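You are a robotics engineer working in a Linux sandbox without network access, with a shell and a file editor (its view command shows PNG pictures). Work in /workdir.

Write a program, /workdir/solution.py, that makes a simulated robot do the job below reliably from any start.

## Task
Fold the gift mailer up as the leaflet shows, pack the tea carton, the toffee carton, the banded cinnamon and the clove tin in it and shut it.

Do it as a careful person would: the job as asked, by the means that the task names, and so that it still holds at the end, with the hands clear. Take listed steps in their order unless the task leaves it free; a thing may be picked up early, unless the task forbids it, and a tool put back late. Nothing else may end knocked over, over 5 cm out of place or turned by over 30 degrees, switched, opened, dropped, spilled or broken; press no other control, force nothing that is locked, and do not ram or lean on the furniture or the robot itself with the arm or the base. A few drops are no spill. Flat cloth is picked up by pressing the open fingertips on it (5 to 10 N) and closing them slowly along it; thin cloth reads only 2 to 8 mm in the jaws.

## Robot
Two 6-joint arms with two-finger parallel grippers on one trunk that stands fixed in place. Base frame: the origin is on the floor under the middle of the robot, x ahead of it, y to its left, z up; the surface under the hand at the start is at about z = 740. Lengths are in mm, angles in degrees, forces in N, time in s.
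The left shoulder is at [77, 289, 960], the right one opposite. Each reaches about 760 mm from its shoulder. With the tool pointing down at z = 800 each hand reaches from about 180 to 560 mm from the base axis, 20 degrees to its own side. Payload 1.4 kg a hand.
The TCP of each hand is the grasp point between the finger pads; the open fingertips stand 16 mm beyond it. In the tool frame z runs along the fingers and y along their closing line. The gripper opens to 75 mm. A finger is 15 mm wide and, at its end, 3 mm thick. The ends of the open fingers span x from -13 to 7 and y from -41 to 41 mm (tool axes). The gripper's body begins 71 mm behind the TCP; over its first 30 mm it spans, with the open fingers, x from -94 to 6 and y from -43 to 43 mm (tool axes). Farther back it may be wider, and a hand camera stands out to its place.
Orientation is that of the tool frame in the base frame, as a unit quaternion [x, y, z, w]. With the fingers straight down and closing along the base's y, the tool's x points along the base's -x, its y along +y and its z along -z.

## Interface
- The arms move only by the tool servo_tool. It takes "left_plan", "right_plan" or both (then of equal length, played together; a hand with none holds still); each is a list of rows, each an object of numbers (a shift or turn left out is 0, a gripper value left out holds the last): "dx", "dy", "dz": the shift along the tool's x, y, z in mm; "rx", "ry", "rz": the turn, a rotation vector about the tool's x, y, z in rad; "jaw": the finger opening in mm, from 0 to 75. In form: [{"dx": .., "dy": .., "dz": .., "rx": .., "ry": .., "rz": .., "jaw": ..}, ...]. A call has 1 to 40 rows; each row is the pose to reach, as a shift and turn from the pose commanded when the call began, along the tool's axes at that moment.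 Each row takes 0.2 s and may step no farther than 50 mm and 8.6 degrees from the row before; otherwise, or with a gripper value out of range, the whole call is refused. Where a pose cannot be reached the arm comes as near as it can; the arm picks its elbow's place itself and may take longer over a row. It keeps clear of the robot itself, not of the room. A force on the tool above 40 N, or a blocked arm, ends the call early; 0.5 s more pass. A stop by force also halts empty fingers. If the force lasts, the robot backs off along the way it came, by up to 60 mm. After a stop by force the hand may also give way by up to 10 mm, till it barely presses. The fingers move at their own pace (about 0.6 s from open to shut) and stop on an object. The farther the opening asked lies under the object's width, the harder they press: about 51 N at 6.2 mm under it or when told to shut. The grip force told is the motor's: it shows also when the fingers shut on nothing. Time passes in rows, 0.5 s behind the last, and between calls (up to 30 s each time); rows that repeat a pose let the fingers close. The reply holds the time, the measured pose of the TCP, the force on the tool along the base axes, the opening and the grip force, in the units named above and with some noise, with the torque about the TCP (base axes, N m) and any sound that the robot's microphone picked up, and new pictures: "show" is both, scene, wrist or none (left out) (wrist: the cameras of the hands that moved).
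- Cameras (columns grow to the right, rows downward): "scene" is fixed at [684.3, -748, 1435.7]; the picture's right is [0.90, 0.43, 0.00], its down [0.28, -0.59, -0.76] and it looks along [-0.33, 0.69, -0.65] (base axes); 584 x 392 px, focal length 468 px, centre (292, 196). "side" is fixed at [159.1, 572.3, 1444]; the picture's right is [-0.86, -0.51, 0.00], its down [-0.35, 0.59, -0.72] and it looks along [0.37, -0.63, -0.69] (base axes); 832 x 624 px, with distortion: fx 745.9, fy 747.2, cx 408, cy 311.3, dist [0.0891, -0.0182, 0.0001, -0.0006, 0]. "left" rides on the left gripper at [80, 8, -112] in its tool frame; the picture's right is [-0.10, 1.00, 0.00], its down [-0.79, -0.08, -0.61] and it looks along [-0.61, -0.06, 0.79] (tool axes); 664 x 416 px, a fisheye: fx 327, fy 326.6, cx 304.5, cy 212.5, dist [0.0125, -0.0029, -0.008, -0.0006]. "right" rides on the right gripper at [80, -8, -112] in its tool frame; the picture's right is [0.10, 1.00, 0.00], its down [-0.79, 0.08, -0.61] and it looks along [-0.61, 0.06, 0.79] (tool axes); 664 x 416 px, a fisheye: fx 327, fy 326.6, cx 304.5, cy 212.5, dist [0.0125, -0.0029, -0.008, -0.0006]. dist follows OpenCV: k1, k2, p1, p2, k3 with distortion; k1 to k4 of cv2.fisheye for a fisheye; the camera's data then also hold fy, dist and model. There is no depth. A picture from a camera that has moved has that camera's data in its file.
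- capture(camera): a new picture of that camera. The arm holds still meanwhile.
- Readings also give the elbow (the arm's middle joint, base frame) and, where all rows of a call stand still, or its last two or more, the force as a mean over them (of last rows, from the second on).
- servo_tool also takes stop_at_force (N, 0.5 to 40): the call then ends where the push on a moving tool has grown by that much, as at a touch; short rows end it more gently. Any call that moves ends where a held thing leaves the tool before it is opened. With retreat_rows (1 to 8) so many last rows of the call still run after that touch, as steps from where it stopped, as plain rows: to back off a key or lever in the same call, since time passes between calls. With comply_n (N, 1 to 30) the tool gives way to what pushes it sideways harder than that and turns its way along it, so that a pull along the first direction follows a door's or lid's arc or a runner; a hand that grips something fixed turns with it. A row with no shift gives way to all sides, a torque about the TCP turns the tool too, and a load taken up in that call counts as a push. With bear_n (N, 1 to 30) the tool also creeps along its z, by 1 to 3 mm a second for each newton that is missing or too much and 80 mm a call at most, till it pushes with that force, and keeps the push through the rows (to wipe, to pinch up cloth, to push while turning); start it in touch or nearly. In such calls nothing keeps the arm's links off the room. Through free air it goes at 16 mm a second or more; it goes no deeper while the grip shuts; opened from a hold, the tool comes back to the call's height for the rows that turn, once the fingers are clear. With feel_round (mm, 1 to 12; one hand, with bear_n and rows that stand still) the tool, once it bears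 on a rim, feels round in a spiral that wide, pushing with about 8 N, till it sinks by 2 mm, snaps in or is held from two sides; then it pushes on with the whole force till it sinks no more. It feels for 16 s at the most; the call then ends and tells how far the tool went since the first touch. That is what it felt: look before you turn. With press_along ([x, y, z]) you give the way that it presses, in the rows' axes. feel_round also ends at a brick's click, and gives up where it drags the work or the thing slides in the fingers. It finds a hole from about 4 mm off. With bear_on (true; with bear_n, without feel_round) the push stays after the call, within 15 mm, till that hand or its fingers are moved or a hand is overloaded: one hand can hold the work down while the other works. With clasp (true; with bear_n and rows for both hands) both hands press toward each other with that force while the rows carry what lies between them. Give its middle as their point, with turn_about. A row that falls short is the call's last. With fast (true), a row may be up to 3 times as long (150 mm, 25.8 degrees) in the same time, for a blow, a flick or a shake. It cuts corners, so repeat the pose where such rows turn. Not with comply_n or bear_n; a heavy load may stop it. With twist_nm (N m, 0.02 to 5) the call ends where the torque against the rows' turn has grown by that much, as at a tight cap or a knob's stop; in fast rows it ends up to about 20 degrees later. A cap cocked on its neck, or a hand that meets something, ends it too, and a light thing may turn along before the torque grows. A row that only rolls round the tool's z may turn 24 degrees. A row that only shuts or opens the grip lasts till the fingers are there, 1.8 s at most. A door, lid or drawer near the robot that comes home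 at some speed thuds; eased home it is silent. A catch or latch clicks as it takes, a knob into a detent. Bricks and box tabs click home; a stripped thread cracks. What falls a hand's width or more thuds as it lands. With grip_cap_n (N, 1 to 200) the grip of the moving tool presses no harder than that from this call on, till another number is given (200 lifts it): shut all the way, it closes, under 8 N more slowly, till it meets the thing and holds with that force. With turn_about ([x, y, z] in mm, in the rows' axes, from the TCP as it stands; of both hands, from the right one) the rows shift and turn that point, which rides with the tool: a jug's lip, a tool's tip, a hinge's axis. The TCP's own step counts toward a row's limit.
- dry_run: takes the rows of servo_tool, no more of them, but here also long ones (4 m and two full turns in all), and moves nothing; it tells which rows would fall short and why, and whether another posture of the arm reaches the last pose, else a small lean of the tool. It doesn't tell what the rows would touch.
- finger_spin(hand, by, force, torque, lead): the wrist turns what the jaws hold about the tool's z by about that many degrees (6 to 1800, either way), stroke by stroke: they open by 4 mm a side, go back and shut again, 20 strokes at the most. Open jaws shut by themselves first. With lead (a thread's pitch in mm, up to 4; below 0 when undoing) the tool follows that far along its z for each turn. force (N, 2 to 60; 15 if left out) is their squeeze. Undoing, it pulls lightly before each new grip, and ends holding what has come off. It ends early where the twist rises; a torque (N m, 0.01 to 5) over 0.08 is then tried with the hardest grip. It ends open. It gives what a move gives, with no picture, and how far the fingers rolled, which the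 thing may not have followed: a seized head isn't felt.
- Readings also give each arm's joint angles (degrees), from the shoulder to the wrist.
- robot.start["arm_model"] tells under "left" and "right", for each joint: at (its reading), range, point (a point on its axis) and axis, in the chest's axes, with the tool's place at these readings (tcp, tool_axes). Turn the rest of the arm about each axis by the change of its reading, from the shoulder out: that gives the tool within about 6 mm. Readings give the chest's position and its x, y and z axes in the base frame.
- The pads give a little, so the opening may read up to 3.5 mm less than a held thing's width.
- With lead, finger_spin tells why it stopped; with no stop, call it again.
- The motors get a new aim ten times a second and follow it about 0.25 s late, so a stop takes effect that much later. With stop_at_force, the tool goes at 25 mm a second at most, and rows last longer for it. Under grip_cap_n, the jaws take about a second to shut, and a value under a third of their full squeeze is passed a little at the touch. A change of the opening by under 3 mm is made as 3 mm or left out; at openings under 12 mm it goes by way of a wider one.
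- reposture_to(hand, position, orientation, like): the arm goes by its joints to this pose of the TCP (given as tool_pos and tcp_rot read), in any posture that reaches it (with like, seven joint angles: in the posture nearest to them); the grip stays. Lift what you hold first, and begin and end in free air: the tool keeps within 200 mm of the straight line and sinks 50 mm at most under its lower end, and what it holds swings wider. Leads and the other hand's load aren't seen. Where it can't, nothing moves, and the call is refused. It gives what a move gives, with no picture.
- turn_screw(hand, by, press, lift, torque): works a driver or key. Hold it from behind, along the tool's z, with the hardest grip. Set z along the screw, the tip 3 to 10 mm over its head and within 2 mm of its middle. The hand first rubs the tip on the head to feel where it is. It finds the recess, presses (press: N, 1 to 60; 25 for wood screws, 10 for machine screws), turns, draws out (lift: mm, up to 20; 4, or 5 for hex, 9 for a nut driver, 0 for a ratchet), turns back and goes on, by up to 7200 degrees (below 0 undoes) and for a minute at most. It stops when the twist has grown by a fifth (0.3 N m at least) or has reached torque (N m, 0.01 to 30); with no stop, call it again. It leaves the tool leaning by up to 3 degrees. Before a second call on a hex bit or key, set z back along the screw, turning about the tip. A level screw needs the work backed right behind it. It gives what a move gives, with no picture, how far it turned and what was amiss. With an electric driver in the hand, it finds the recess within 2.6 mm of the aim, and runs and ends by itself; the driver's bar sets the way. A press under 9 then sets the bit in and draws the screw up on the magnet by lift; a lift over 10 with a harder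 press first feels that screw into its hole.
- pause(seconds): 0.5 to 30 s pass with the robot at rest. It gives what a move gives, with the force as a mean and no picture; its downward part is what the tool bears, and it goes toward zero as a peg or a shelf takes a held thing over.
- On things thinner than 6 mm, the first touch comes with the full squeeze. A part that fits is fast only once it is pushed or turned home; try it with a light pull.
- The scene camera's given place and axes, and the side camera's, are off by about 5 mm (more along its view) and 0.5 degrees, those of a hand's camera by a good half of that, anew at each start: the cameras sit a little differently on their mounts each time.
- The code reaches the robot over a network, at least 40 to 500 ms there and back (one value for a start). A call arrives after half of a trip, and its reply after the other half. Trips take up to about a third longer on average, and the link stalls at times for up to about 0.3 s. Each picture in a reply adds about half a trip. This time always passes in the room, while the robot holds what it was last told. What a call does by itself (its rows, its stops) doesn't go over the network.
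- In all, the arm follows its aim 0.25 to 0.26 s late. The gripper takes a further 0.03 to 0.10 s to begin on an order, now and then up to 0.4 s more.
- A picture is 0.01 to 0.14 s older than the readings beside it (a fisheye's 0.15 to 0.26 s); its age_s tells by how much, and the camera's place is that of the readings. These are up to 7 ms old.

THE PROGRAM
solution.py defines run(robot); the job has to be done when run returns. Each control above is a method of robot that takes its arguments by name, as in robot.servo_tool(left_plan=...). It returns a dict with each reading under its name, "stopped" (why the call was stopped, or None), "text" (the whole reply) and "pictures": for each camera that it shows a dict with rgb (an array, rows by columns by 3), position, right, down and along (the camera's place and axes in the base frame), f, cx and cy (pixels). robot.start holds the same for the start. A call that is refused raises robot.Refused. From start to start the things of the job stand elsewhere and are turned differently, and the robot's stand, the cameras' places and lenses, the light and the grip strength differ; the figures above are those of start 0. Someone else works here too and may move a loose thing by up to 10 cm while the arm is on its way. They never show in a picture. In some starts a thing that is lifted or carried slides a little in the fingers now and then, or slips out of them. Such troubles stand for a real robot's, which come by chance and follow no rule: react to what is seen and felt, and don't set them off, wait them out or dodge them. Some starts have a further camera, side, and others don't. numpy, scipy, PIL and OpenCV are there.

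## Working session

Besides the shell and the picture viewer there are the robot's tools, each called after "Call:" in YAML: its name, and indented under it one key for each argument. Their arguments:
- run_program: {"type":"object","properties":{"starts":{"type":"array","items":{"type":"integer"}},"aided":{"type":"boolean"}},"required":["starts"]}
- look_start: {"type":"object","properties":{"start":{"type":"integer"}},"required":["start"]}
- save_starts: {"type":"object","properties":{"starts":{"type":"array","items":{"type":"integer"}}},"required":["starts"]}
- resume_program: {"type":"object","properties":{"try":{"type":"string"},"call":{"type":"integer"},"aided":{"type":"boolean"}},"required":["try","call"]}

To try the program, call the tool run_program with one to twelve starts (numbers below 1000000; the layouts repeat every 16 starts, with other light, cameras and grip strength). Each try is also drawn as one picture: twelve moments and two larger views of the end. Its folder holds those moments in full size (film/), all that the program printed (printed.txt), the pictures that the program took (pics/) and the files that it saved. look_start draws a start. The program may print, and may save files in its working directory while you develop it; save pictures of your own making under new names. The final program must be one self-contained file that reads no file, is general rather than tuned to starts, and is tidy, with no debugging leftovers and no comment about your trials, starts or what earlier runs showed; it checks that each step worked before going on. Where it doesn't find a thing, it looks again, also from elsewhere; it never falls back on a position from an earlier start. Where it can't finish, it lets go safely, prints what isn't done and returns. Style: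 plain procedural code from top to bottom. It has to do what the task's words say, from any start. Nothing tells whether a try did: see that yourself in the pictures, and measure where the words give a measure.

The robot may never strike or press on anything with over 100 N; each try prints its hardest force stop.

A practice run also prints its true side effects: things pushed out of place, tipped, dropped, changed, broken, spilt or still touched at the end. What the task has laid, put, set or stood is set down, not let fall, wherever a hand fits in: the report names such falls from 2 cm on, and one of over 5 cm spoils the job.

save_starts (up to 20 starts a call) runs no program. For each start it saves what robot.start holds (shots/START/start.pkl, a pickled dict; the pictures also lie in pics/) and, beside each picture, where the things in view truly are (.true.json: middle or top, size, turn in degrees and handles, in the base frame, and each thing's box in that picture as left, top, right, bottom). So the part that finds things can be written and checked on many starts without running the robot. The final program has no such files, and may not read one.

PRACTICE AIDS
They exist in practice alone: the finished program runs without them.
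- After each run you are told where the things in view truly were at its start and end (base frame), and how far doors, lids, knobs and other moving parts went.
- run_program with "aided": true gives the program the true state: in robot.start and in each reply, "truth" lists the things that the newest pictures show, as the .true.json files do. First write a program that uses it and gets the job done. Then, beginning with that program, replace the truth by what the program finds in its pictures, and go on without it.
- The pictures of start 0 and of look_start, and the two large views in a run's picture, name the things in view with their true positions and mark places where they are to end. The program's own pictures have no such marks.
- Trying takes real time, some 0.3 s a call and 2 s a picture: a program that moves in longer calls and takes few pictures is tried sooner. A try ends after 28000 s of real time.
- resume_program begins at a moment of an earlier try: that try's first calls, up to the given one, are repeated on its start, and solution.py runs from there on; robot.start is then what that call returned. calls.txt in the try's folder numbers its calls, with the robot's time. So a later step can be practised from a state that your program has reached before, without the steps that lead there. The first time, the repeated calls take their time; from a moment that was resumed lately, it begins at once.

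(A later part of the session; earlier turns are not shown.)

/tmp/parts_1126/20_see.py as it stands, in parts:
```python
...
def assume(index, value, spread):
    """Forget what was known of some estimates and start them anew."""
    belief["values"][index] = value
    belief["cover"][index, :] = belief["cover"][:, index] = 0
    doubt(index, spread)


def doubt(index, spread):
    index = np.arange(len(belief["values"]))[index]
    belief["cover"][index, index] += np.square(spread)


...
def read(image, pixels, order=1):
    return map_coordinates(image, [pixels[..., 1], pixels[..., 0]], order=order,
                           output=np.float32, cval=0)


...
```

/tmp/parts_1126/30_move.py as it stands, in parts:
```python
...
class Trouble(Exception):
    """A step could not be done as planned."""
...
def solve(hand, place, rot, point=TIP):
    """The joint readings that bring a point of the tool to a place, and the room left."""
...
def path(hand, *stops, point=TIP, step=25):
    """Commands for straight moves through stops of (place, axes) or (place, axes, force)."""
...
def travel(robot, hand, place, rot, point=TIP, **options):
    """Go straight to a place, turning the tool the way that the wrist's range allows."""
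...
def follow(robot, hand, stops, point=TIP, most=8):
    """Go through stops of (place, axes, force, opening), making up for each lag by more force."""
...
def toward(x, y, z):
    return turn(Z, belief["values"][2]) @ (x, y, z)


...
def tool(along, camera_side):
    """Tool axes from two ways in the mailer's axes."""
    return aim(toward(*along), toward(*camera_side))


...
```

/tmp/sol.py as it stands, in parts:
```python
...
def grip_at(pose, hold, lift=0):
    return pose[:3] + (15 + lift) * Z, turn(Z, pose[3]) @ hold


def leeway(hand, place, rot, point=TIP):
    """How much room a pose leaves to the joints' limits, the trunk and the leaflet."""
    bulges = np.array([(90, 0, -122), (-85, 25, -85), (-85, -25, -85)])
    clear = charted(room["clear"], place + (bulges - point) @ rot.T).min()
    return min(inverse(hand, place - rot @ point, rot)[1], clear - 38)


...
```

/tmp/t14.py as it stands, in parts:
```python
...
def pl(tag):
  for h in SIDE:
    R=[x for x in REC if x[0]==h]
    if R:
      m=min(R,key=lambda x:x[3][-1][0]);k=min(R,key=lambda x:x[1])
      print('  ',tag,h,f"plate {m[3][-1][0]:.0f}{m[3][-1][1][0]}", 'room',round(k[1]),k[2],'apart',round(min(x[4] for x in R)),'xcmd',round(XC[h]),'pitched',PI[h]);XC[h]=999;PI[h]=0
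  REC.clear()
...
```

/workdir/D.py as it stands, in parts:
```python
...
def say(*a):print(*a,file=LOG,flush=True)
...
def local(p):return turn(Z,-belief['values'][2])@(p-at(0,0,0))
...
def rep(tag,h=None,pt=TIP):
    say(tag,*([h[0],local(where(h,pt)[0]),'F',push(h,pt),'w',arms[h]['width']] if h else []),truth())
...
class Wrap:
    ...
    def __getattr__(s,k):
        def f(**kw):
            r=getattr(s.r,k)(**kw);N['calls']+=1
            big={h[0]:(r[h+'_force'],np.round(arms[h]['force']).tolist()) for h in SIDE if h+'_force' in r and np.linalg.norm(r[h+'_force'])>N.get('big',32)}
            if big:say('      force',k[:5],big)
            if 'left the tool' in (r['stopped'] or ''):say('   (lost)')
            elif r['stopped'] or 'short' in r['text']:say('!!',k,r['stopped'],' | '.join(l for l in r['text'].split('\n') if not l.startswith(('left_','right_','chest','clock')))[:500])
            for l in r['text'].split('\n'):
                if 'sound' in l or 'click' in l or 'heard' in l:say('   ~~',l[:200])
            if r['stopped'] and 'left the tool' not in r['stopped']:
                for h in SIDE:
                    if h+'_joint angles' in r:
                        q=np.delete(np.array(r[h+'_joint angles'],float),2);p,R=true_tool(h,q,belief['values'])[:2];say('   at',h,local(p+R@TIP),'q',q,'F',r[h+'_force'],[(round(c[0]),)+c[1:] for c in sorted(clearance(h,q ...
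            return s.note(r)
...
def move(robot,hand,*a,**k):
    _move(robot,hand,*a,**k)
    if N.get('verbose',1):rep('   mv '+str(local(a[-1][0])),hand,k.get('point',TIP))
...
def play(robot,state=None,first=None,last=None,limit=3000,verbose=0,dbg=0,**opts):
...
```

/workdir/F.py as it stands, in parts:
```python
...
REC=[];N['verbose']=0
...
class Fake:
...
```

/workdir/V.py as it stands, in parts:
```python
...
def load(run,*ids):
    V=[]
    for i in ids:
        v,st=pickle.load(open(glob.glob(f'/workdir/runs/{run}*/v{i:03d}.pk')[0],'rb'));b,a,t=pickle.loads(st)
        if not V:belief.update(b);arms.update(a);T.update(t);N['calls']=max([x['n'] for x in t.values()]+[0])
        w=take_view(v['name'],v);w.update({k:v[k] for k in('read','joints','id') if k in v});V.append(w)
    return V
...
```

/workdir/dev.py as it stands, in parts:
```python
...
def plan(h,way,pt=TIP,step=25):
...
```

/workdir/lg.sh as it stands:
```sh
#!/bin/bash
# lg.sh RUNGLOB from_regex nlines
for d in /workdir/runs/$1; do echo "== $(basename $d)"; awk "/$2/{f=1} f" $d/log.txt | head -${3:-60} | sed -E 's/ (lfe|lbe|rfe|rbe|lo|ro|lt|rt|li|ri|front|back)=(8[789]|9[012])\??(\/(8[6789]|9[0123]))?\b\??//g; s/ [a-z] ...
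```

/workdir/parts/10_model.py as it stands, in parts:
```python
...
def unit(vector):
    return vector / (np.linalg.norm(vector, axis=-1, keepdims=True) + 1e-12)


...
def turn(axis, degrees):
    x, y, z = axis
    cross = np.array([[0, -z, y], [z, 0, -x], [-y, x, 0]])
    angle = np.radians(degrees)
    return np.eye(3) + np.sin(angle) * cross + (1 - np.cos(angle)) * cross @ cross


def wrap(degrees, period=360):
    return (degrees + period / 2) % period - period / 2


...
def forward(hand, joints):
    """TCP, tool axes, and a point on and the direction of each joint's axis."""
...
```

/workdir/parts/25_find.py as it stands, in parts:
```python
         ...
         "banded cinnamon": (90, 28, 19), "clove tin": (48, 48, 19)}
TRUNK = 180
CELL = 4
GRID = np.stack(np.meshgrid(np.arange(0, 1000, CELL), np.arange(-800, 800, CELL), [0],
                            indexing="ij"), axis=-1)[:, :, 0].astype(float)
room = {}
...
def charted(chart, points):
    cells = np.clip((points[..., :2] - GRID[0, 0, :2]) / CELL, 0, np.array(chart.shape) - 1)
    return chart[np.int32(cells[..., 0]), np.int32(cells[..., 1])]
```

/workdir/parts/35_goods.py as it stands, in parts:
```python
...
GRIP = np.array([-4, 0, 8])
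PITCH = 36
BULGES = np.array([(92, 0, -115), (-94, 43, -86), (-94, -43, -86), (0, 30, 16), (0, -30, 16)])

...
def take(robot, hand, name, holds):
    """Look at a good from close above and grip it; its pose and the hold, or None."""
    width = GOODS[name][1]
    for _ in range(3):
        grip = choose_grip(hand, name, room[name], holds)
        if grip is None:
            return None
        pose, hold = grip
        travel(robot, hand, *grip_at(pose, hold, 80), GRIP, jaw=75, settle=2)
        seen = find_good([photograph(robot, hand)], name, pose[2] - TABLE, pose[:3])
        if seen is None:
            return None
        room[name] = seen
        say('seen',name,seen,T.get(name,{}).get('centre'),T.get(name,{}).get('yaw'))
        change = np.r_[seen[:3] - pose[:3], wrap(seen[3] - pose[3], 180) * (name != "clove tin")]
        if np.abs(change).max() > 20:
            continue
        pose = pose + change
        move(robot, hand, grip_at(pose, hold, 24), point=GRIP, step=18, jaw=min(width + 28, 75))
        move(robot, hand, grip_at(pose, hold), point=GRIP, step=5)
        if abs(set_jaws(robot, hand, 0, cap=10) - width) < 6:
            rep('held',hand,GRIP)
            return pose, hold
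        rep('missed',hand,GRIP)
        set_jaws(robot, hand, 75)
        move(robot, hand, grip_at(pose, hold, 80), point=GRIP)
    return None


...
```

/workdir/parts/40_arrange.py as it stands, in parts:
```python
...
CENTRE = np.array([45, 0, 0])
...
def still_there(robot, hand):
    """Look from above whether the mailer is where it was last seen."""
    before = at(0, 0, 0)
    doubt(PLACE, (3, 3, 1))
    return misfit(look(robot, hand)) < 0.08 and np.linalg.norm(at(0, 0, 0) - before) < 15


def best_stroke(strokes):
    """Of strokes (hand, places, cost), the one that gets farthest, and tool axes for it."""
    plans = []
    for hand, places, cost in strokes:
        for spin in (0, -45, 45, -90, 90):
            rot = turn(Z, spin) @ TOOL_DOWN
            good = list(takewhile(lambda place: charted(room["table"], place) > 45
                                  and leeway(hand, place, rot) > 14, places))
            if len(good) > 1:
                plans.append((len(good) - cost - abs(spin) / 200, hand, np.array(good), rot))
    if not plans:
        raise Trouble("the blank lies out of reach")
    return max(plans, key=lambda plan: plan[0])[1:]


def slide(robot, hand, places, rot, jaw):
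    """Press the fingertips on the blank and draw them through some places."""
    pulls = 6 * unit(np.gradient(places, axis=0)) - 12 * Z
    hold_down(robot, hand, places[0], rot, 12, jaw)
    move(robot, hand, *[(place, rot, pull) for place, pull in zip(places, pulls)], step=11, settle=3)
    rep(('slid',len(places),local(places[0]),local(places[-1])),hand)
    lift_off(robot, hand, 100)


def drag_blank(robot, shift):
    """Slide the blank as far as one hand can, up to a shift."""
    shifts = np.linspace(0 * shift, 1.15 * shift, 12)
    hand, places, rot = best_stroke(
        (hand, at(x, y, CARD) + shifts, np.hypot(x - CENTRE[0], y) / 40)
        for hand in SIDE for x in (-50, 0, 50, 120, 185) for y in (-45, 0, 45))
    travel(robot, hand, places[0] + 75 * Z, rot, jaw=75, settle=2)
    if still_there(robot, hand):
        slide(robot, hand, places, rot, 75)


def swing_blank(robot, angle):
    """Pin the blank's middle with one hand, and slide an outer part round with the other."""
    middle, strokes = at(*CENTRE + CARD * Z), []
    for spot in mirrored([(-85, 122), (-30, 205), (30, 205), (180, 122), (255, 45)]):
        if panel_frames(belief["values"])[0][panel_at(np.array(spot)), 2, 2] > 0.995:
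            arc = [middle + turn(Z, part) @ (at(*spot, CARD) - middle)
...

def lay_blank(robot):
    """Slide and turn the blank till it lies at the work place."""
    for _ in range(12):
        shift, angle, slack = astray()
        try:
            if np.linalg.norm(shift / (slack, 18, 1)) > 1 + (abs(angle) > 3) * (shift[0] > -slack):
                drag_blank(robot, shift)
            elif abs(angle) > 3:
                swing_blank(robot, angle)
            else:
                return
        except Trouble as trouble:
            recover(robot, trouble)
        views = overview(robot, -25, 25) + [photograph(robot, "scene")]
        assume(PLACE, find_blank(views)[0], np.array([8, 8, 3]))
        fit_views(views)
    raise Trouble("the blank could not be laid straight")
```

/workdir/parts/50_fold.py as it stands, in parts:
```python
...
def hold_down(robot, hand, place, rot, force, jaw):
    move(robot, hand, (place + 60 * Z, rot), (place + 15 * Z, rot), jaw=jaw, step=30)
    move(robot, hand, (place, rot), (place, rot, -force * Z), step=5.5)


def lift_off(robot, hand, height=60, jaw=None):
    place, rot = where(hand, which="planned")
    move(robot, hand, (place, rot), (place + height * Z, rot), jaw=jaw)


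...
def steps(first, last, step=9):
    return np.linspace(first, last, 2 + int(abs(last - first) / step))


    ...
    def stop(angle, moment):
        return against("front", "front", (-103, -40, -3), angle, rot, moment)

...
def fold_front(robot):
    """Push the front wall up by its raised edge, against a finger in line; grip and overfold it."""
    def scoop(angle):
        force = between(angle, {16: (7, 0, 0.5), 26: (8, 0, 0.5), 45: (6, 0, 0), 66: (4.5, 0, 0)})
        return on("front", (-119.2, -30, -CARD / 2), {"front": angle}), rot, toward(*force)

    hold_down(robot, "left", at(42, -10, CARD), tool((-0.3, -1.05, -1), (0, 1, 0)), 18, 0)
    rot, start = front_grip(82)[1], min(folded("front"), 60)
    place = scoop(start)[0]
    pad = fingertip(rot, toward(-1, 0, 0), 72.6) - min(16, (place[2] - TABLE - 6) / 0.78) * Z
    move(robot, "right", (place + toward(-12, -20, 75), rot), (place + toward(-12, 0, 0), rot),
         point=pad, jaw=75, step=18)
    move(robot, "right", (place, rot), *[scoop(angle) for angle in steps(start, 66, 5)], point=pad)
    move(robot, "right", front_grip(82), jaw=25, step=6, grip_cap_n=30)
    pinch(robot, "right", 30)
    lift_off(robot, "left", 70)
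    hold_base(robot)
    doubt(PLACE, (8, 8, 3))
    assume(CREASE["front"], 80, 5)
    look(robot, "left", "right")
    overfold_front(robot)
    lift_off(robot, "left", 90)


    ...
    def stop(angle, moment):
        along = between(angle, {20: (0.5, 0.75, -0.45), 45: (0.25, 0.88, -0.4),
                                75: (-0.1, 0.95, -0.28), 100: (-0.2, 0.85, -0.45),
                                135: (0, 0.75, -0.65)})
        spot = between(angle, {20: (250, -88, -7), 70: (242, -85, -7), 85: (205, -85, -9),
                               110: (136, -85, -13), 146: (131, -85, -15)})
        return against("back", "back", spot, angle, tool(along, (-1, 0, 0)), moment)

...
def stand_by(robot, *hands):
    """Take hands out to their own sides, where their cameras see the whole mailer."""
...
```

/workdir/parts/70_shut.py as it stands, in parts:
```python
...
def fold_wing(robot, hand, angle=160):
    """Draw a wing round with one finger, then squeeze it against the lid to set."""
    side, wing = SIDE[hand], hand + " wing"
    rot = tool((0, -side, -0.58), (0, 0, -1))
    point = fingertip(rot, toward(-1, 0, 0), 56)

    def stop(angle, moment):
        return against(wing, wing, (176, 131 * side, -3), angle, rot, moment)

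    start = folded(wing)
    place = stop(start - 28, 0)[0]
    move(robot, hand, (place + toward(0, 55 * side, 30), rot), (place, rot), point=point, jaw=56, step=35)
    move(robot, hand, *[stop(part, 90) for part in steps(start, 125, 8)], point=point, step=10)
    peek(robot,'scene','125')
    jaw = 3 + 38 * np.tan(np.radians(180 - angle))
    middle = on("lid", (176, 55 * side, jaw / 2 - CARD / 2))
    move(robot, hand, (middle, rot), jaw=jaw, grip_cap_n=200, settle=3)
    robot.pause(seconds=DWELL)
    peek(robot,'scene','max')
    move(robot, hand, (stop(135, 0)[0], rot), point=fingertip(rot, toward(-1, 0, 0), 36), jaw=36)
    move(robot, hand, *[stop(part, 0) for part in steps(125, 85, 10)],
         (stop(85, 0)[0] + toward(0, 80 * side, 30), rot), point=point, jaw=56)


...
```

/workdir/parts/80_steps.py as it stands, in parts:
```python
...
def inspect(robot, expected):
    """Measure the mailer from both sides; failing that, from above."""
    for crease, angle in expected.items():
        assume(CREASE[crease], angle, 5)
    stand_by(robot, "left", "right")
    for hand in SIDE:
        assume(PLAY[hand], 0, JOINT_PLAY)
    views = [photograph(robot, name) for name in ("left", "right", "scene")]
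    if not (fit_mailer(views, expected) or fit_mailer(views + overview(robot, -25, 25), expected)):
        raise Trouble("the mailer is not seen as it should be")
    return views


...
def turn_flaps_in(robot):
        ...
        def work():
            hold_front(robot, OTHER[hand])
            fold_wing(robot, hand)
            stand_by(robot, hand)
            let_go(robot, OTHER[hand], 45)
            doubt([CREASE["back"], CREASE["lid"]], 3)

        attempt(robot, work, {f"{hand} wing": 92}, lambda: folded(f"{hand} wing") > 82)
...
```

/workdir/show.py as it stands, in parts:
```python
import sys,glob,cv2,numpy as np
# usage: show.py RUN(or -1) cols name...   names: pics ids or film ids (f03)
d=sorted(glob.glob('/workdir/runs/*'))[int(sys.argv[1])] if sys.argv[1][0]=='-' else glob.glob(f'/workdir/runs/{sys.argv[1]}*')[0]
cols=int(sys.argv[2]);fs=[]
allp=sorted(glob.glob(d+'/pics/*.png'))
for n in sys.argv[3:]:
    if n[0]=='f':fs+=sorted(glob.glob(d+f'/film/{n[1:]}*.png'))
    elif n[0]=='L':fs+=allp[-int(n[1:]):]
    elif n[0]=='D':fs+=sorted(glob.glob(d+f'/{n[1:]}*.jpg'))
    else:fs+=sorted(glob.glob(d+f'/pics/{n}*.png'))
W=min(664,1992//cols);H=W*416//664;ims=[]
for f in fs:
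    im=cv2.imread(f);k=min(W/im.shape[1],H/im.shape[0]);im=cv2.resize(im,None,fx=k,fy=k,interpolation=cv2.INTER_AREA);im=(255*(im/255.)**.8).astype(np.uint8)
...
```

View /tmp/g.png

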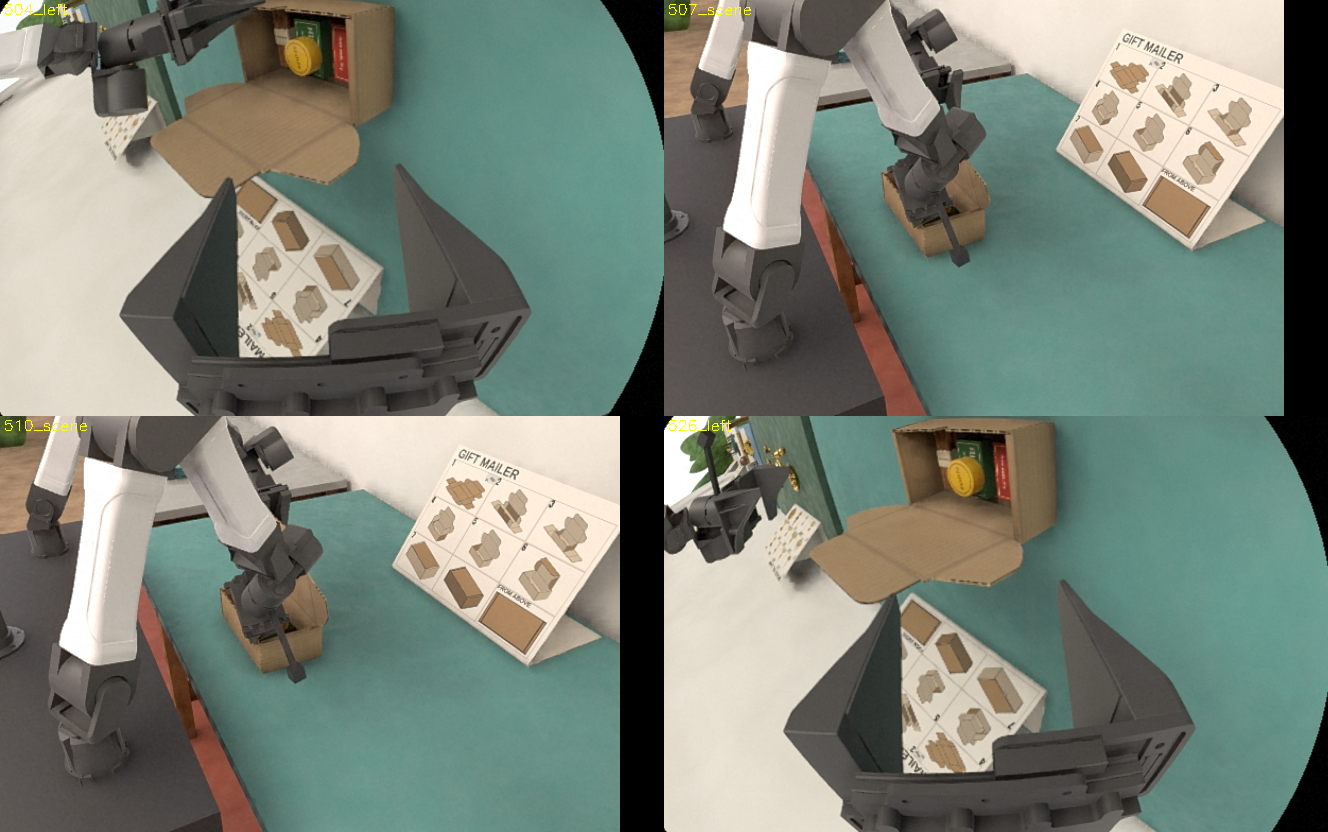

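```bash
cd /workdir; cat > /tmp/t18.py <<'E'
import sys;sys.path.insert(0,'/workdir')
from F import *
v,st=pickle.load(open(sorted(glob.glob('/workdir/runs/084_start29/v*.pk'))[-1],'rb'));b,a,t=pickle.loads(st)
r=Fake(300,0,0);belief.update(b);room['clear']=np.full(GRID.shape[:2],999.)
for x in(226,235):
 pose=np.array([x,312.5,740,75.6])
 for hold in ANY_HOLD:
  for spin in(0,180):
    p=pose+(0,0,0,spin);L=[leeway('left',*grip_at(p,hold,l),GRIP) for l in(0,24,80)]
    if min(L)>5:
      q=solve('left',*grip_at(p,hold,24),GRIP)[0];P,R,ps,ax=forward('left',q)
      print(x,[i for i,h in enumerate(ANY_HOLD) if h is hold],spin,np.round(L),q,'tcp',P,'z',R[:,2],'bulges x',(P+BULGES@R.T)[:,0],'wrist',ps[3],ps[5])
E
python /tmp/t18.py; python show.py 084_start29 2 L2; ls runs/084_start29/pics | grep png | head -20 | tr '\n' ' '; grep -n '' runs/084_start29/calls.txt | sed -n 10,26p | cut -d: -f2 | tr '\n' ';'
```

```text
226 [0] 0 [9. 9. 9.] [ 20.4  -0.1 158.9  25.6 125.8  97.5] tcp [224.  304.8 783.1] z [ 0.1  0.6 -0.8] bulges x [188.7 188.7 272.  197.3 255.4] wrist [ 213.9  242.6 1017.3] [213.8 265.1 914.4]
226 [1] 0 [13. 13. 13.] [  3.2  -6.  159.5  22.5 109.6  78. ] tcp [224.4 306.2 785.1] z [ 0.1  0.3 -0.9] bulges x [193.1 197.4 280.7 196.7 254.8] wrist [ 215.3  291.5 1030.3] [223.6 303.1 922.6]
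226 [2] 0 [16. 16. 16.] [-16.2   1.1 153.8  25.   90.   59.4] tcp [225.  308.6 787. ] z [ 0.  0. -1.] bulges x [202.1 206.7 290.  195.9 254.1] wrist [ 235.9  351.2 1027.3] [235.9 351.2 917.3]
226 [3] 0 [15. 15. 15.] [-29.3  17.2 143.4  33.5  75.7  44.5] tcp [225.7 311.5 787.9] z [-0.1 -0.3 -0.9] bulges x [214.  213.4 296.7 195.3 253.4] wrist [ 265.9  415.5 1000.9] [247.1 394.7 895.3]
226 [4] 0 [15. 15. 15.] [ 19.6   8.1 151.1  33.5 125.   96.3] tcp [224.7 304.7 783.1] z [ 0.   0.6 -0.8] bulges x [195.2 208.8 291.  196.3 253.7] wrist [ 248.8  232.8 1013.7] [234.3 259.8 912.7]
226 [5] 0 [16. 16. 16.] [  4.8   3.4 151.2  30.8 111.2  79.8] tcp [225.3 306.  785.1] z [-0.1  0.4 -0.9] bulges x [205.6 215.9 298.2 195.7 253.1] wrist [ 254.4  283.7 1028. ] [245.3 297.5 920.9]
226 [6] 0 [15. 15. 15.] [-12.4   8.6 146.4  33.1  94.   63.5] tcp [226.2 308.3 786.9] z [-0.2  0.  -1. ] bulges x [220.8 221.5 303.8 195.1 252.5] wrist [ 272.5  346.7 1024.4] [256.9 345.9 915.6]
226 [7] 0 [15. 15. 15.] [-25.3  21.8 137.6  40.3  80.3  50.2] tcp [227.1 311.2 787.8] z [-0.2 -0.3 -0.9] bulges x [236.5 222.6 304.9 194.8 252.2] wrist [295.4 411.5 996.9] [264.7 390.2 893.8]
226 [9] 180 [5. 5. 5.] [  -7.7    8.9  145.6   41.4   74.8 -112.7] tcp [228.5 318.6 785.1] z [-0.2 -0.3 -0.9] bulges x [271.4 272.1 189.9 253.6 196.2] wrist [ 278.5  329.7 1025.4] [250.2 316.3 920.9]
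226 [11] 0 [12. 12. 17.] [-33.9  14.  148.7  27.   70.3  38.4] tcp [224.4 311.9 787.8] z [ 0.1 -0.4 -0.9] bulges x [191.5 205.2 287.4 196.6 254. ] wrist [ 237.7  419.4 1000.2] [229.5 399.2 893.8]
235 [0] 0 [16. 18. 18.] [ 19.4   1.5 157.2  24.9 125.8  96.1] tcp [233.  304.8 783.1] z [ 0.1  0.6 -0.8] bulges x [197.7 197.7 281.  206.3 264.4] wrist [ 222.   243.1 1017.4] [222.8 265.1 914.4]
235 [1] 0 [15. 17. 22.] [  3.   -3.9 157.6  22.2 109.6  77.9] tcp [233.4 306.2 785.1] z [ 0.1  0.3 -0.9] bulges x [202.1 206.4 289.7 205.7 263.8] wrist [ 224.2  291.4 1030.3] [232.6 303.1 922.6]
235 [2] 0 [21. 23. 25.] [-15.5   2.9 151.9  25.1  90.   60.1] tcp [234.  308.6 787. ] z [ 0.  0. -1.] bulges x [211.1 215.7 299.  204.9 263.1] wrist [ 244.9  351.2 1027.3] [244.9 351.2 917.3]
235 [3] 0 [24. 24. 24.] [-28.2  18.4 141.6  33.9  75.4  45.7] tcp [234.7 311.5 787.9] z [-0.1 -0.3 -0.9] bulges x [223.  222.4 305.7 204.3 262.4] wrist [ 274.8  415.  1001. ] [256.1 394.7 895.3]
235 [4] 0 [23. 23. 23.] [ 18.7   9.4 149.3  33.3 125.2  95.2] tcp [233.7 304.7 783.1] z [ 0.   0.6 -0.8] bulges x [204.2 217.8 300.  205.3 262.7] wrist [ 257.1  233.3 1013.9] [243.3 259.8 912.7]
235 [5] 0 [24. 25. 25.] [  4.6   5.2 149.2  31.  111.2  79.6] tcp [234.3 306.  785.1] z [-0.1  0.4 -0.9] bulges x [214.6 224.9 307.2 204.7 262.1] wrist [ 263.3  283.7 1028. ] [254.3 297.5 920.9]
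235 [6] 0 [24. 24. 24.] [-11.9  10.2 144.3  33.6  94.   64. ] tcp [235.2 308.3 786.9] z [-0.2  0.  -1. ] bulges x [229.8 230.5 312.8 204.1 261.5] wrist [ 281.5  346.6 1024.4] [265.9 345.9 915.6]
235 [7] 0 [24. 24. 24.] [-24.4  23.  135.6  41.   80.   51. ] tcp [236.1 311.2 787.8] z [-0.2 -0.3 -0.9] bulges x [245.5 231.6 313.9 203.8 261.2] wrist [304.4 411.  997. ] [273.7 390.2 893.8]
235 [9] 0 [ 7.  9. 10.] [  0.8 -13.  166.   13.5 107.3  75.9] tcp [232.5 306.4 785.1] z [ 0.2  0.3 -0.9] bulges x [189.6 188.9 271.1 207.4 264.8] wrist [ 185.3  298.3 1026.2] [210.8 308.7 920.9]
235 [9] 180 [6. 6. 6.] [  -7.4   10.5  143.5   41.8   74.8 -112.3] tcp [237.5 318.6 785.1] z [-0.2 -0.3 -0.9] bulges x [280.4 281.1 198.9 262.6 205.2] wrist [ 287.4  329.5 1025.5] [259.2 316.3 920.9]
235 [10] 0 [12. 12. 22.] [-20.1  -3.4 159.3  16.7  84.9  55.8] tcp [232.8 308.9 786.9] z [ 0.2 -0.  -1. ] bulges x [192.5 202.  284.3 206.5 263.9] wrist [ 209.5  354.7 1024.5] [224.  356.6 915.6]
235 [10] 180 [ 6.  6. 10.] [  9.8   6.5 149.1  33.5  90.7 -94.6] tcp [237.2 316.1 786.9] z [-0.2  0.  -1. ] bulges x [277.5 268.  185.7 263.5 206.1] wrist [ 262.8  265.  1024.2] [246.  268.4 915.6]
235 [11] 0 [21. 21. 26.] [-32.5  15.  147.   27.1  70.1  39.9] tcp [233.4 311.9 787.8] z [ 0.1 -0.4 -0.9] bulges x [200.5 214.2 296.4 205.6 263. ] wrist [ 246.3  418.8 1000.3] [238.5 399.2 893.8]
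000_left.png 000_right.png 000_scene.png 000_side.png 004_left.png 005_right.png 009_left.png 010_right.png 011_scene.png 012_side.png 015_left.png 031_left.png 032_right.png 033_scene.png 035_left.png 052_left.png 053_right.png 054_scene.png 056_left.png 073_left.png 10 12.7 s capture;11 20.1 s servo_tool;12 20.2 s capture;13 21.2 s servo_tool;14 22.6 s servo_tool;15 24.5 s servo_tool;16 26.9 s servo_tool;17 31.8 s servo_tool;18 32.6 s reposture_to;19 33.9 s servo_tool;20 35.7 s servo_tool;21 37.2 s servo_tool;22 38.0 s reposture_to;23 39.7 s servo_tool;24 41.3 s servo_tool;25 41.4 s capture;26 41.6 s capture;
```

```bash
cd /workdir; grep -h 'out of reach, appr' runs/*/log.txt | sed -E 's/.*(left|right) hand out of reach, approached as far as the arm can: //; s/\| (left|right) joints.*//' | cut -c1-230 | sort | uniq -c | sort -rn | awk 'NR%2==1' | head -24
```

```text
      5 row 1 (row 1: the arm would meet the robot's body; short by 7.0 mm and 0.0 degrees) 
      2 row 1 (row 1: the arm would meet the robot's body; short by 5.0 mm and 0.0 degrees) 
      2 row 1 (row 1: the arm can't take that pose from this posture; short by 0.0 mm and 3.0 degrees) 
      1 row 32 (row 32: the arm would meet the robot's body; short by 9.0 mm and 0.0 degrees) 
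      1 row 1 (row 1: the arm would meet the robot's body; short by 6.0 mm and 0.0 degrees) 
      1 row 1 (row 1: the arm would meet the robot's body; short by 12.0 mm and 0.0 degrees) 
```

```bash
cd /workdir; grep -h '^!!' runs/*/log.txt | grep -v 'force on the tool\|row 1 (row 1' | sed -E 's/\| (left|right) joints.*//; s/out of reach, approached as far as the arm can/OOR/' | cut -c1-330 | sort | uniq -c | sort -rn | head -14
```

```text
      4 !! dry_run None right hand would fall short: row 25, 26, 27, 28, 29, 30, 31, 32, 33, 34, 35 (row 25: the arm would meet the robot's body; short by 6.0 mm and 0.0 degrees; no clear posture reaches the last pose from here)
      2 !! dry_run None right hand would fall short: row 7, 8, 9, 10, 11, 12, 13, 14, 15, 16, 17, 18, 19, 20, 21, 22, 23, 24, 25, 26, 27, 28, 29, 30, 31, 32, 33, 34, 35 (row 7: the arm would meet the other arm; short by 7.0 mm and 0.0 degrees; no clear posture reaches the last pose from here)
      2 !! dry_run None right hand would fall short: row 25, 26, 27, 28, 29, 30, 31, 32, 33, 34, 35 (row 25: the arm would meet the robot's body; short by 5.0 mm and 0.0 degrees; no clear posture reaches the last pose from here)
      2 !! dry_run None right hand would fall short: row 22, 23, 24, 25, 26, 27, 28, 29, 30, 31, 32, 33, 34, 35 (row 22: the arm would meet the robot's body; short by 3.0 mm and 0.0 degrees; no clear posture reaches the last pose from here)
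      2 !! dry_run None right hand would fall short: row 21, 22, 23, 24, 25, 26, 27, 28, 29, 30, 31, 32, 33, 34, 35 (row 21: the arm would meet the robot's body; short by 5.0 mm and 0.0 degrees; no clear posture reaches the last pose from here)
      2 !! dry_run None right hand would fall short: row 15, 16, 17, 18, 19, 20, 21, 22, 23, 24, 25, 26, 27, 28, 29, 30, 31, 32, 33, 34, 35 (row 15: the arm would meet the robot's body; short by 8.0 mm and 0.0 degrees; no clear posture reaches the last pose from here)
      1 !! servo_tool stopped in row 3 (right hand): the held thing left the tool; the commanded pose is now the measured one right joints allow a turn about the tool's z of: [90.0, -150.0] | stopped in row 3 (right hand): the held thing left the tool; the commanded pose is now the measured one
      1 !! servo_tool stopped in row 11 (left hand): the held thing left the tool; the commanded pose is now the measured one left joints allow a turn about the tool's z of: [170.0, -70.0] | stopped in row 11 (left hand): the held thing left the tool; the commanded pose is now the measured one
      1 !! servo_tool None right hand OOR: row 6 (row 6: the arm would meet the robot's body; short by 5.0 mm and 1.0 degrees) 
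      1 !! servo_tool None right hand OOR: row 10 (row 10: the arm would meet the robot's body; short by 5.0 mm and 0.0 degrees) 
      1 !! servo_tool None left hand OOR: row 32 (row 32: the arm would meet the robot's body; short by 9.0 mm and 0.0 degrees) 
      1 !! servo_tool None clock: 71.1 left_tool_pos: [417.9, 80.6, 749.5] left_tcp_rot: [0.639, 0.72, -0.202, 0.183] left_force: [-2.2, 1.7, 26.1] left_moment: [-0.14, -0.23, -0.02] left_grip_width: 0.0 left_grasp_force: 41.6 left_joint angles: [25.1, 41.7, 0.0, 104.9, 18.4, 61.8, -54.
      1 !! servo_tool None clock: 68.9 left_tool_pos: [399.0, 78.7, 749.5] left_tcp_rot: [0.568, 0.788, -0.166, 0.169] left_force: [-2.0, 2.0, 26.5] left_moment: [-0.09, -0.32, -0.04] left_grip_width: 0.0 left_grasp_force: 42.4 left_joint angles: [28.3, 38.6, 0.0, 110.1, 13.6, 68.8, -39
      1 !! servo_tool None clock: 20.1 left_tool_pos: [344.0, 135.4, 753.1] left_tcp_rot: [0.189, 0.963, -0.033, 0.189] left_force: [8.8, 3.6, 9.7] left_moment: [-0.01, -0.21, -0.03] left_grip_width: 0.0 left_grasp_force: 44.2 left_joint angles: [31.0, 25.5, 0.0, 133.0, -0.3, 93.8, 8.0]
```

```bash
cd /workdir; python - <<'E'
p='parts/35_goods.py';s=open(p).read()
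s=s.replace("BULGES = np.array([(92, 0, -115), (-94, 43, -86), (-94, -43, -86), (0, 30, 16), (0, -30, 16)])","BULGES = np.array([(86, 0, -118), (-94, 43, -86), (-94, -43, -86), (0, 22, 16), (0, -22, 16)])")
s=s.replace('''        if np.abs(change).max() > 20:
            continue
        pose = pose + change
''','''        pose = pose + change
        if np.abs(change).max() > 20 or leeway(hand, *grip_at(pose, hold), GRIP) < 8:
            continue
''')
open(p,'w').write(s)
p='parts/25_find.py';s=open(p).read()
s=s.replace('TRUNK = 180','TRUNK = 187')
open(p,'w').write(s)

p='parts/40_arrange.py';s=open(p).read()
a=s.index('def best_stroke(');b=s.index('def lay_blank(')
s=s[:a]+'''def best_stroke(strokes):
    """Of strokes (hand, places, cost), the one that gets farthest, and tool axes for it."""
    plans = []
    for hand, places, cost in strokes:
        for spin in (0, -45, 45, -90, 90):
            rot = turn(Z, spin) @ TOOL_DOWN
            good = list(takewhile(lambda place: charted(room["table"], place) > 30
                                  and leeway(hand, place, rot) > 12, places))
            if len(good) > 3:
                plans.append((len(good) - cost - abs(spin) / 200, hand, np.array(good), rot))
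    if not plans:
        raise Trouble("the blank lies out of reach")
    return max(plans, key=lambda plan: plan[0])[1:]


def drag_blank(robot, shift):
    """Press two fingertips on the blank and slide it as far as one hand can, up to a shift."""
    shifts = np.linspace(0 * shift, 1.15 * shift, 16)
    hand, places, rot = best_stroke(
        (hand, at(x, y, CARD) + shifts, np.hypot(x - CENTRE[0], y) / 30)
        for hand in SIDE for x in (-50, 0, 50, 120, 185) for y in (-45, 0, 45))
    travel(robot, hand, places[0] + 75 * Z, rot, jaw=75, settle=2)
    if still_there(robot, hand):
        pull = 6 * unit(shift) - 12 * Z
        hold_down(robot, hand, places[0], rot, 12, 75)
        move(robot, hand, (places[0], rot, pull), (places[-1], rot, pull), step=11, settle=3)
        rep(('dragged',len(places),local(places[0]),local(places[-1])),hand)
        lift_off(robot, hand, 100)


def swing_blank(robot, angle):
    """Pin the blank's middle with one hand, and push it round by an edge with the other."""
    middle, way, strokes = at(*CENTRE), np.sign(angle), []
    for x, y in ((58, 205), (-58, -205), (252, -93)):
        arc = [middle + turn(Z, part) @ (at(x, y * way, 0) - middle)
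               for part in np.r_[-5 * way, 0, steps(0, angle, 4)[1:]]]
        strokes += [(hand, takewhile(lambda place, side=side: side * (place - middle)[1] > 60, arc), 0)
                    for hand, side in SIDE.items()]
    hand, places, rot = best_stroke((hand, list(places), 0) for hand, places, _ in strokes)
    pin = aim(np.array([0.4, 0.6 * SIDE[hand], -1]), -X)
    travel(robot, OTHER[hand], middle + 80 * Z, pin, jaw=75, settle=2)
    if not still_there(robot, OTHER[hand]):
        return
    hold_down(robot, OTHER[hand], middle + CARD * Z, pin, 8, 0)
    travel(robot, hand, places[0] + 60 * Z, rot, jaw=0)
    hold_down(robot, hand, places[0], rot, 5, 0)
    stops = [(place, rot, 2 * push - 5 * Z) for place, push in zip(places, unit(np.gradient(places, axis=0)))]
    move(robot, hand, *stops[:-1], step=12, settle=2)
    follow(robot, hand, [(*stop, 0) for stop in (stops[-2], stops[-1], stops[-1])], most=4)
    rep(('swung',len(places),local(places[0]),local(places[-1])),hand)
    move(robot, hand, (places[-2], rot), (places[-2] + 80 * Z, rot), step=20)
    lift_off(robot, OTHER[hand], 80)


'''+s[b:]
s=s.replace('''        strokes += [(hand, takewhile(lambda place, side=side: side * (place - middle)[1] > 60, arc), 0)
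                    for hand, side in SIDE.items()]
    hand, places, rot = best_stroke((hand, list(places), 0) for hand, places, _ in strokes)
''','''        strokes += [(hand, list(takewhile(lambda place: side * (place - middle)[1] > 60, arc)), 0)
                    for hand, side in SIDE.items()]
    hand, places, rot = best_stroke(strokes)
''').replace("np.r_[-5 * way, 0, steps(0, angle, 4)[1:]]","np.r_[-5 * way, -2.5 * way, steps(0, angle, 4)]")
s=s.replace("    for _ in range(12):\n        shift, angle, slack","    for _ in range(16):\n        shift, angle, slack")
open(p,'w').write(s)

p='parts/50_fold.py';s=open(p).read()
s=s.replace("{16: (7, 0, 0.5), 26: (8, 0, 0.5), 45: (6, 0, 0), 66: (4.5, 0, 0)}","{16: (6.5, 0, 0.8), 26: (6.8, 0, 0.8), 45: (5.5, 0, 0.3), 66: (4.5, 0, 0)}")
s=s.replace('''    hold_down(robot, "left", at(42, -10, CARD), tool((-0.3, -1.05, -1), (0, 1, 0)), 18, 0)
''','''    brace = at(42, -10, CARD), tool((-0.4, -1.1, -1), (0, 1, 0))
    hold_down(robot, "left", *brace, 21, 0)
    move(robot, "left", (*brace, toward(-2.5, 0, -21)))
''')
open(p,'w').write(s)

p='parts/70_shut.py';s=open(p).read()
s=s.replace("(176, 131 * side, -3)","(165, 131 * side, -3)").replace("stop(part, 90) for part in steps(start, 125, 8)","stop(part, 115) for part in steps(start, 125, 8)")
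open(p,'w').write(s)
p='parts/80_steps.py';s=open(p).read()
s=s.replace('''    for crease, angle in expected.items():
        assume(CREASE[crease], angle, 5)
''','''    doubt([CREASE[crease] for crease in ("front", "back", "lid")], 2.5)
    for crease, angle in expected.items():
        assume(CREASE[crease], angle, 5)
''').replace('''            doubt([CREASE["back"], CREASE["lid"]], 3)
''','').replace('''        doubt([CREASE["back"], CREASE["lid"]], 3)
''','')
open(p,'w').write(s)
p='D.py';s=open(p).read()
s=s.replace("""            for l in r['text'].split('\\n'):
                if 'sound'""","""            if 'short' in r['text']:
                import traceback;say('   in',[f.name for f in traceback.extract_stack()[-7:-1]],*[(h,'sent',arms[h]['sent'],'plan',arms[h]['planned'],'read',r.get(h+'_joint angles'),kw[h+'_plan'][0]) for h in SIDE if h+'_plan' in kw])
            for l in r['text'].split('\\n'):
                if 'sound'""")
open(p,'w').write(s)
E
cat > /tmp/t16.py <<'E'
exec(open('/tmp/t14.py').read().split('for cx,cy,yaw in')[0])
for cx,cy,yaw in((460,0,0),(438,0,0),(343,10,35),(384,0,16)):
  c=np.array([cx,cy,0])-turn(Z,yaw)@CENTRE;print(c[:2],yaw)
  r=Fake(c[0],c[1],yaw,front=16);stand_by(r,'left','right');REC.clear()
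  fold_front(r);print([round(x[4]) for x in REC if x[0]=='right'][:45:2]);pl('fold')
room['clear']=np.full(GRID.shape[:2],999.);room['table']=(GRID[...,0]-200)
D.still_there=lambda *a:1
_b=D.best_stroke
def bs(s):
    x=_b(s);print('   ',x[0],len(x[1]),x[1][0][:2],x[1][-1][:2],end='');return x
D.best_stroke=bs
for cx,yaw,ang in [(438,y,-wrap(y)) for y in range(-170,180,40)]+[(348,y,33-y) for y in(-4,10,25,40,70)]:
  c=np.array([cx,0,0])-turn(Z,yaw)@CENTRE;r=Fake(c[0],c[1],yaw);print(cx,yaw,end='')
  try:swing_blank(r,ang);print(' apart',round(min(x[4] for x in REC)),'plate',round(min(x[3][-1][0] for x in REC)))
  except Trouble as e:print(e)
E
python /tmp/t16.py
cat > solution.py <<'E'
import sys,os; sys.path.insert(0,'/workdir')
from D import *
def run(robot):
    play(robot,'084_start16/pack_goods','turn_flaps_in',limit=1500,tries=1)
E
```

```text
[415.   0.] 0
[204, 189, 176, 166, 156, 138, 120, 105, 98, 95, 78, 69, 51, 24, 32, 38, 42, 46, 48, 44, 52, 56, 68]
   fold left plate 173c room 31 4 apart 48 xcmd 315 pitched 0
   fold right plate 115f room 12 4 apart 24 xcmd 280 pitched 0
[393.   0.] 0
[204, 189, 176, 166, 156, 138, 120, 105, 98, 93, 76, 70, 52, 23, 29, 33, 37, 41, 45, 41, 48, 54, 67]
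   fold left plate 152c room 34 4 apart 48 xcmd 313 pitched 0
   fold right plate 93f room 19 4 apart 22 xcmd 259 pitched 0
[306.1 -15.8] 35
[239, 228, 218, 208, 200, 193, 176, 159, 142, 125, 111, 104, 100, 94, 88, 76, 62, 65, 68, 67, 60, 53, 75]
   fold left plate 71c room 40 3 apart 64 xcmd 215 pitched 0
   fold right plate 38f room 3 4 apart 23 xcmd 207 pitched 8
[340.7 -12.4] 16
[224, 211, 200, 191, 183, 169, 152, 135, 119, 107, 102, 93, 83, 79, 52, 38, 49, 51, 54, 56, 53, 54, 62]
   fold left plate 103c room 39 5 apart 55 xcmd 269 pitched 0
   fold right plate 49f room 7 4 apart 32 xcmd 217 pitched 0
438 -170    left 22 [522.7 213.2] [242.5 120.1] apart 67 plate 57
438 -130    left 11 [365.9 217.8] [250.4 132.1] apart 77 plate 64
438 -90    right 18 [ 327.3 -198.1] [ 566.5 -187. ] apart 111 plate 126
438 -50    right 8 [ 480.5 -222.9] [ 568.3 -185.8] apart 110 plate 126
438 -10    left 6 [503.6 194.7] [451. 205.] apart 168 plate 126
438 30    right 11 [ 566.2 -160.5] [ 451. -205.] apart 88 plate 126
438 70    left 13 [401.7 224. ] [567.2 186.6] apart 111 plate 126
438 110    left 22 [266.2 148.3] [553.  195.6] apart 93 plate 72
438 150    right 17 [ 444.7 -229.3] [ 242.2 -119.6] apart 66 plate 57
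348 -4    left 13 [392.9 200.4] [247.3 179. ] apart 92 plate 57
348 10    right 9 [ 263.3 -213.2] [ 373.3 -228. ] apart 154 plate 35
348 25    right 6 [ 321.3 -227.9] [ 373.3 -228. ] apart 186 plate 60
348 40    right 5 [ 502.1 -135.8] [ 470.6 -164.8] apart 142 plate 60
348 70    left 13 [311.7 224. ] [471.  190.7] apart 178 plate 60
```

Call:
resume_program:
  try: "084_start16"
  call: 451
  aided: true

```text
start 16: the program ran to its end; ended at 1311 s after 106 calls; force stops 0; side effects: none; picture: runs/085_start16/film.png
truly, at the start (base frame, mm): gift mailer middle [407.0, -79.0, 741.0], turned -86.0 degrees; tea carton middle [349.0, 224.0, 750.0], turned -67.0 degrees; gift mailer inside top [411.0, -79.0, 743.0], turned -86.0 degrees; toffee carton middle [481.0, 204.0, 749.0], turned -55.0 degrees; banded cinnamon middle [443.0, -408.0, 749.0], turned 21.0 degrees; clove tin middle [331.0, -341.0, 749.0], turned -28.0 degrees; gift mailer left front ear middle [312.0, 40.0, 741.0], turned to -0.0 degrees (shut 90.0, open 0.0); gift mailer left wall top middle [396.0, 90.0, 741.0], turned to 0.0 degrees (shut 90.0, open 0.0); gift mailer left inner wall middle [394.0, 124.0, 741.0], turned to 0.0 degrees (shut 90.0, open 0.0); gift mailer left outer wall middle [398.0, 55.0, 741.0], turned to -0.0 degrees (shut 90.0, open 0.0); gift mailer right front ear middle [329.0, -210.0, 741.0], turned to -0.0 degrees (shut 90.0, open 0.0); gift mailer left back ear middle [485.0, 51.0, 741.0], turned to 0.0 degrees (shut 90.0, open 0.0); gift mailer front wall middle [319.0, -85.0, 741.0], turned to 0.0 degrees (shut 90.0, open 0.0); gift mailer right outer wall middle [416.0, -214.0, 741.0], turned to -0.0 degrees (shut 90.0, open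 0.0); gift mailer right wall top middle [418.0, -249.0, 741.0], turned to 0.0 degrees (shut 90.0, open 0.0); gift mailer right inner wall middle [420.0, -283.0, 741.0], turned to 0.0 degrees (shut 90.0, open 0.0)
truly, at the end (base frame, mm): gift mailer middle [394.0, -10.0, 741.0], turned -90.0 degrees; tea carton middle [399.0, -17.0, 753.0], turned -1.0 degrees; gift mailer inside top [398.0, -10.0, 743.0], turned -90.0 degrees; toffee carton middle [397.0, 44.0, 752.0], turned -1.0 degrees; banded cinnamon middle [389.0, -72.0, 752.0], turned 0.0 degrees; clove tin middle [405.0, -18.0, 772.0], turned 8.0 degrees; gift mailer right wall top middle [395.0, -111.0, 805.0], turned to 86.0 degrees (shut 90.0, open 0.0); gift mailer left wall top middle [394.0, 90.0, 805.0], turned to 90.2 degrees (shut 90.0, open 0.0); gift mailer right lid wing middle [394.0, -102.0, 783.0], turned to 91.8 degrees (shut 90.0, open 0.0); gift mailer right outer wall middle [395.0, -114.0, 773.0], turned to 89.6 degrees (shut 90.0, open 0.0); gift mailer right front ear middle [363.0, -111.0, 772.0], turned to 89.5 degrees (shut 90.0, open 0.0); gift mailer left lid wing middle [394.0, 80.0, 783.0], turned to 95.1 degrees (shut 90.0, open 0.0); gift mailer left outer wall middle [394.0, 93.0, 773.0], turned to 89.6 degrees (shut 90.0, open 0.0); gift mailer left front ear middle [362.0, 90.0, 772.0], turned to 89.5 degrees (shut 90.0, open 0.0); gift mailer right inner wall middle [395.0, -107.0, 774.0], turned to 93.4 degrees (shut 90.0, open 0.0); gift mailer left inner wall middle [394.0, 86.0, 774.0], turned to 89.2 degrees (shut 90.0, open 0.0)
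truly, parts that move: gift mailer left front ear turns from 90 (shut) to 0 (open) degrees: -0 at the start, -7.9 to 153.9 on the way, 89.5 at the end; gift mailer left wall top turns from 90 (shut) to 0 (open) degrees: 0 at the start, -5.4 to 99 on the way, 90.2 at the end; gift mailer left inner wall turns from 90 (shut) to 0 (open) degrees: 0 at the start, 0 to 109.9 on the way, 89.2 at the end; gift mailer left outer wall turns from 90 (shut) to 0 (open) degrees: -0 at the start, -0.5 to 90.4 on the way, 89.6 at the end; gift mailer right front ear turns from 90 (shut) to 0 (open) degrees: -0 at the start, -7.9 to 155.4 on the way, 89.5 at the end; gift mailer left back ear turns from 90 (shut) to 0 (open) degrees: 0 at the start, -15.1 to 151.2 on the way, 89.5 at the end; gift mailer front wall turns from 90 (shut) to 0 (open) degrees: 0 at the start, 0 to 138.8 on the way, 89.4 at the end; gift mailer right outer wall turns from 90 (shut) to 0 (open) degrees: -0 at the start, -0.2 to 90.4 on the way, 89.6 at the end
trouble: a move ended early (out of reach)
```

```bash
cd /workdir; ./lg.sh '085*' . 40 420
```

```text
== 085_start16
f 92le 283 0.62 mis 0.003 [395 -3 1][394.3 -5.3 1.5] rt=86/90 ri=93/90
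125 [394 -3 2] lid=-2 lw=135 rt=86 ri=93
max [394 -3 2] lw=159 rt=86 ri=93
!! servo_tool None right hand out of reach, approached as far as the arm can: row 1 (row 1: the arm cant take that pose from this posture; short by 0.0 mm and 3.0 degrees) | right joints allow a turn about the tools z of: [180.0, -60.0]
 in [turn_flaps_in, attempt, work, let_go, set_jaws, send] (right, sent, ([ 26.8, 23.6, 131.6, 3. , 50.4, -55.1]), plan, ([ 27.3, 22.7, 131.1, 2.4, 49.9, -55.6]), read, [27.1, 22.5, 0.0, 131.1, 1.9, 49.4, -55.6], {dx: 0.0, dy: 0.0, dz: 0.0, rx: 0.0, ry: 0.0, rz: 0.0, jaw: 45.0})
RECOVER a move ended early (out of reach)
f 93le, 94ri, 95sc 875 0.9 mis 0.045 [394 -4 2][393.5 -6.1 1.5] lw=95/0 rt=86/90 ri=93/90
 rescan {left wing: np.float64(95.34515305694059)}
f 93le, 94ri, 95sc 1016 0.93 mis 0.001 [394 -4 2][393.7 -5.5 1.2] lw=95/95 rt=86/90 ri=93/90
f 96ri 303 0.96 mis 0.002 [395 -4 1][395.1 -5.4 -0. ] lw=95/94 rt=86?/90 ri=93?/90
125 [395 -4 1] lw=95? rw=128 rt=86 ri=93?
max [395 -3 2] lw=95? rw=156 rt=86 ri=93?
f 97le, 98ri, 99sc 948 0.95 mis 0.001 [395 -4 2][394.8 -5.1 1.2] lw=95/94 rw=92/93 rt=86/90 ri=93?/90
f 100ri 237 0.97 mis 0.003 [395 -4 2][394.6 -6.2 0.7] lw=95/93 rw=92?/92 rt=86?/90 ri=93?/90
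f 101le, 102ri, 103sc 1067 0.85 mis 0.002 [396 -4 1][394.4 -6.7 1.2] lid=1?/4 tuck=42/41 lw=95/93 rw=92/92 rt=86/90 ri=93?/90
SAVED turn_flaps_in call 525 t 1258.8 [396 -4 1][394.4 -6.7 1.2] lid=1?/4 tuck=42/41 lw=95/93 rw=92/92 rt=86/90 ri=93?/90
in [395 -5 1] lid=77 tuck=133 lw=95? rw=92 rt=86 ri=93
held [395 -5 1] lid=80 tuck=136 lw=95 rw=92 rt=86 ri=93?
open [390 -9 -2] lid=80 tuck=110 lw=95 rw=92 rt=86 ri=93?
free [394 -9 0] lid=80 tuck=98 lw=95 rw=92? rt=86? ri=93?
90 [394 -9 0] lid=92 tuck=88 lw=95 rw=92? rt=86? ri=93?
pressed [394 -9 0] lid=92 tuck=88 lw=95 rw=92? rt=86? ri=93?
f 104le, 105ri, 106sc 700 0.93 mis 0.002 [394 -10 0][393.8 -11.1 0.1] lid=88?/85 tuck=92?/89 lw=95/93 rw=92/92 rt=86/90 ri=93/90
SAVED shut call 557 t 1310.4 [394 -10 0][393.8 -11.1 0.1] lid=88?/85 tuck=92?/89 lw=95/93 rw=92/92 rt=86/90 ri=93/90
DONE
```

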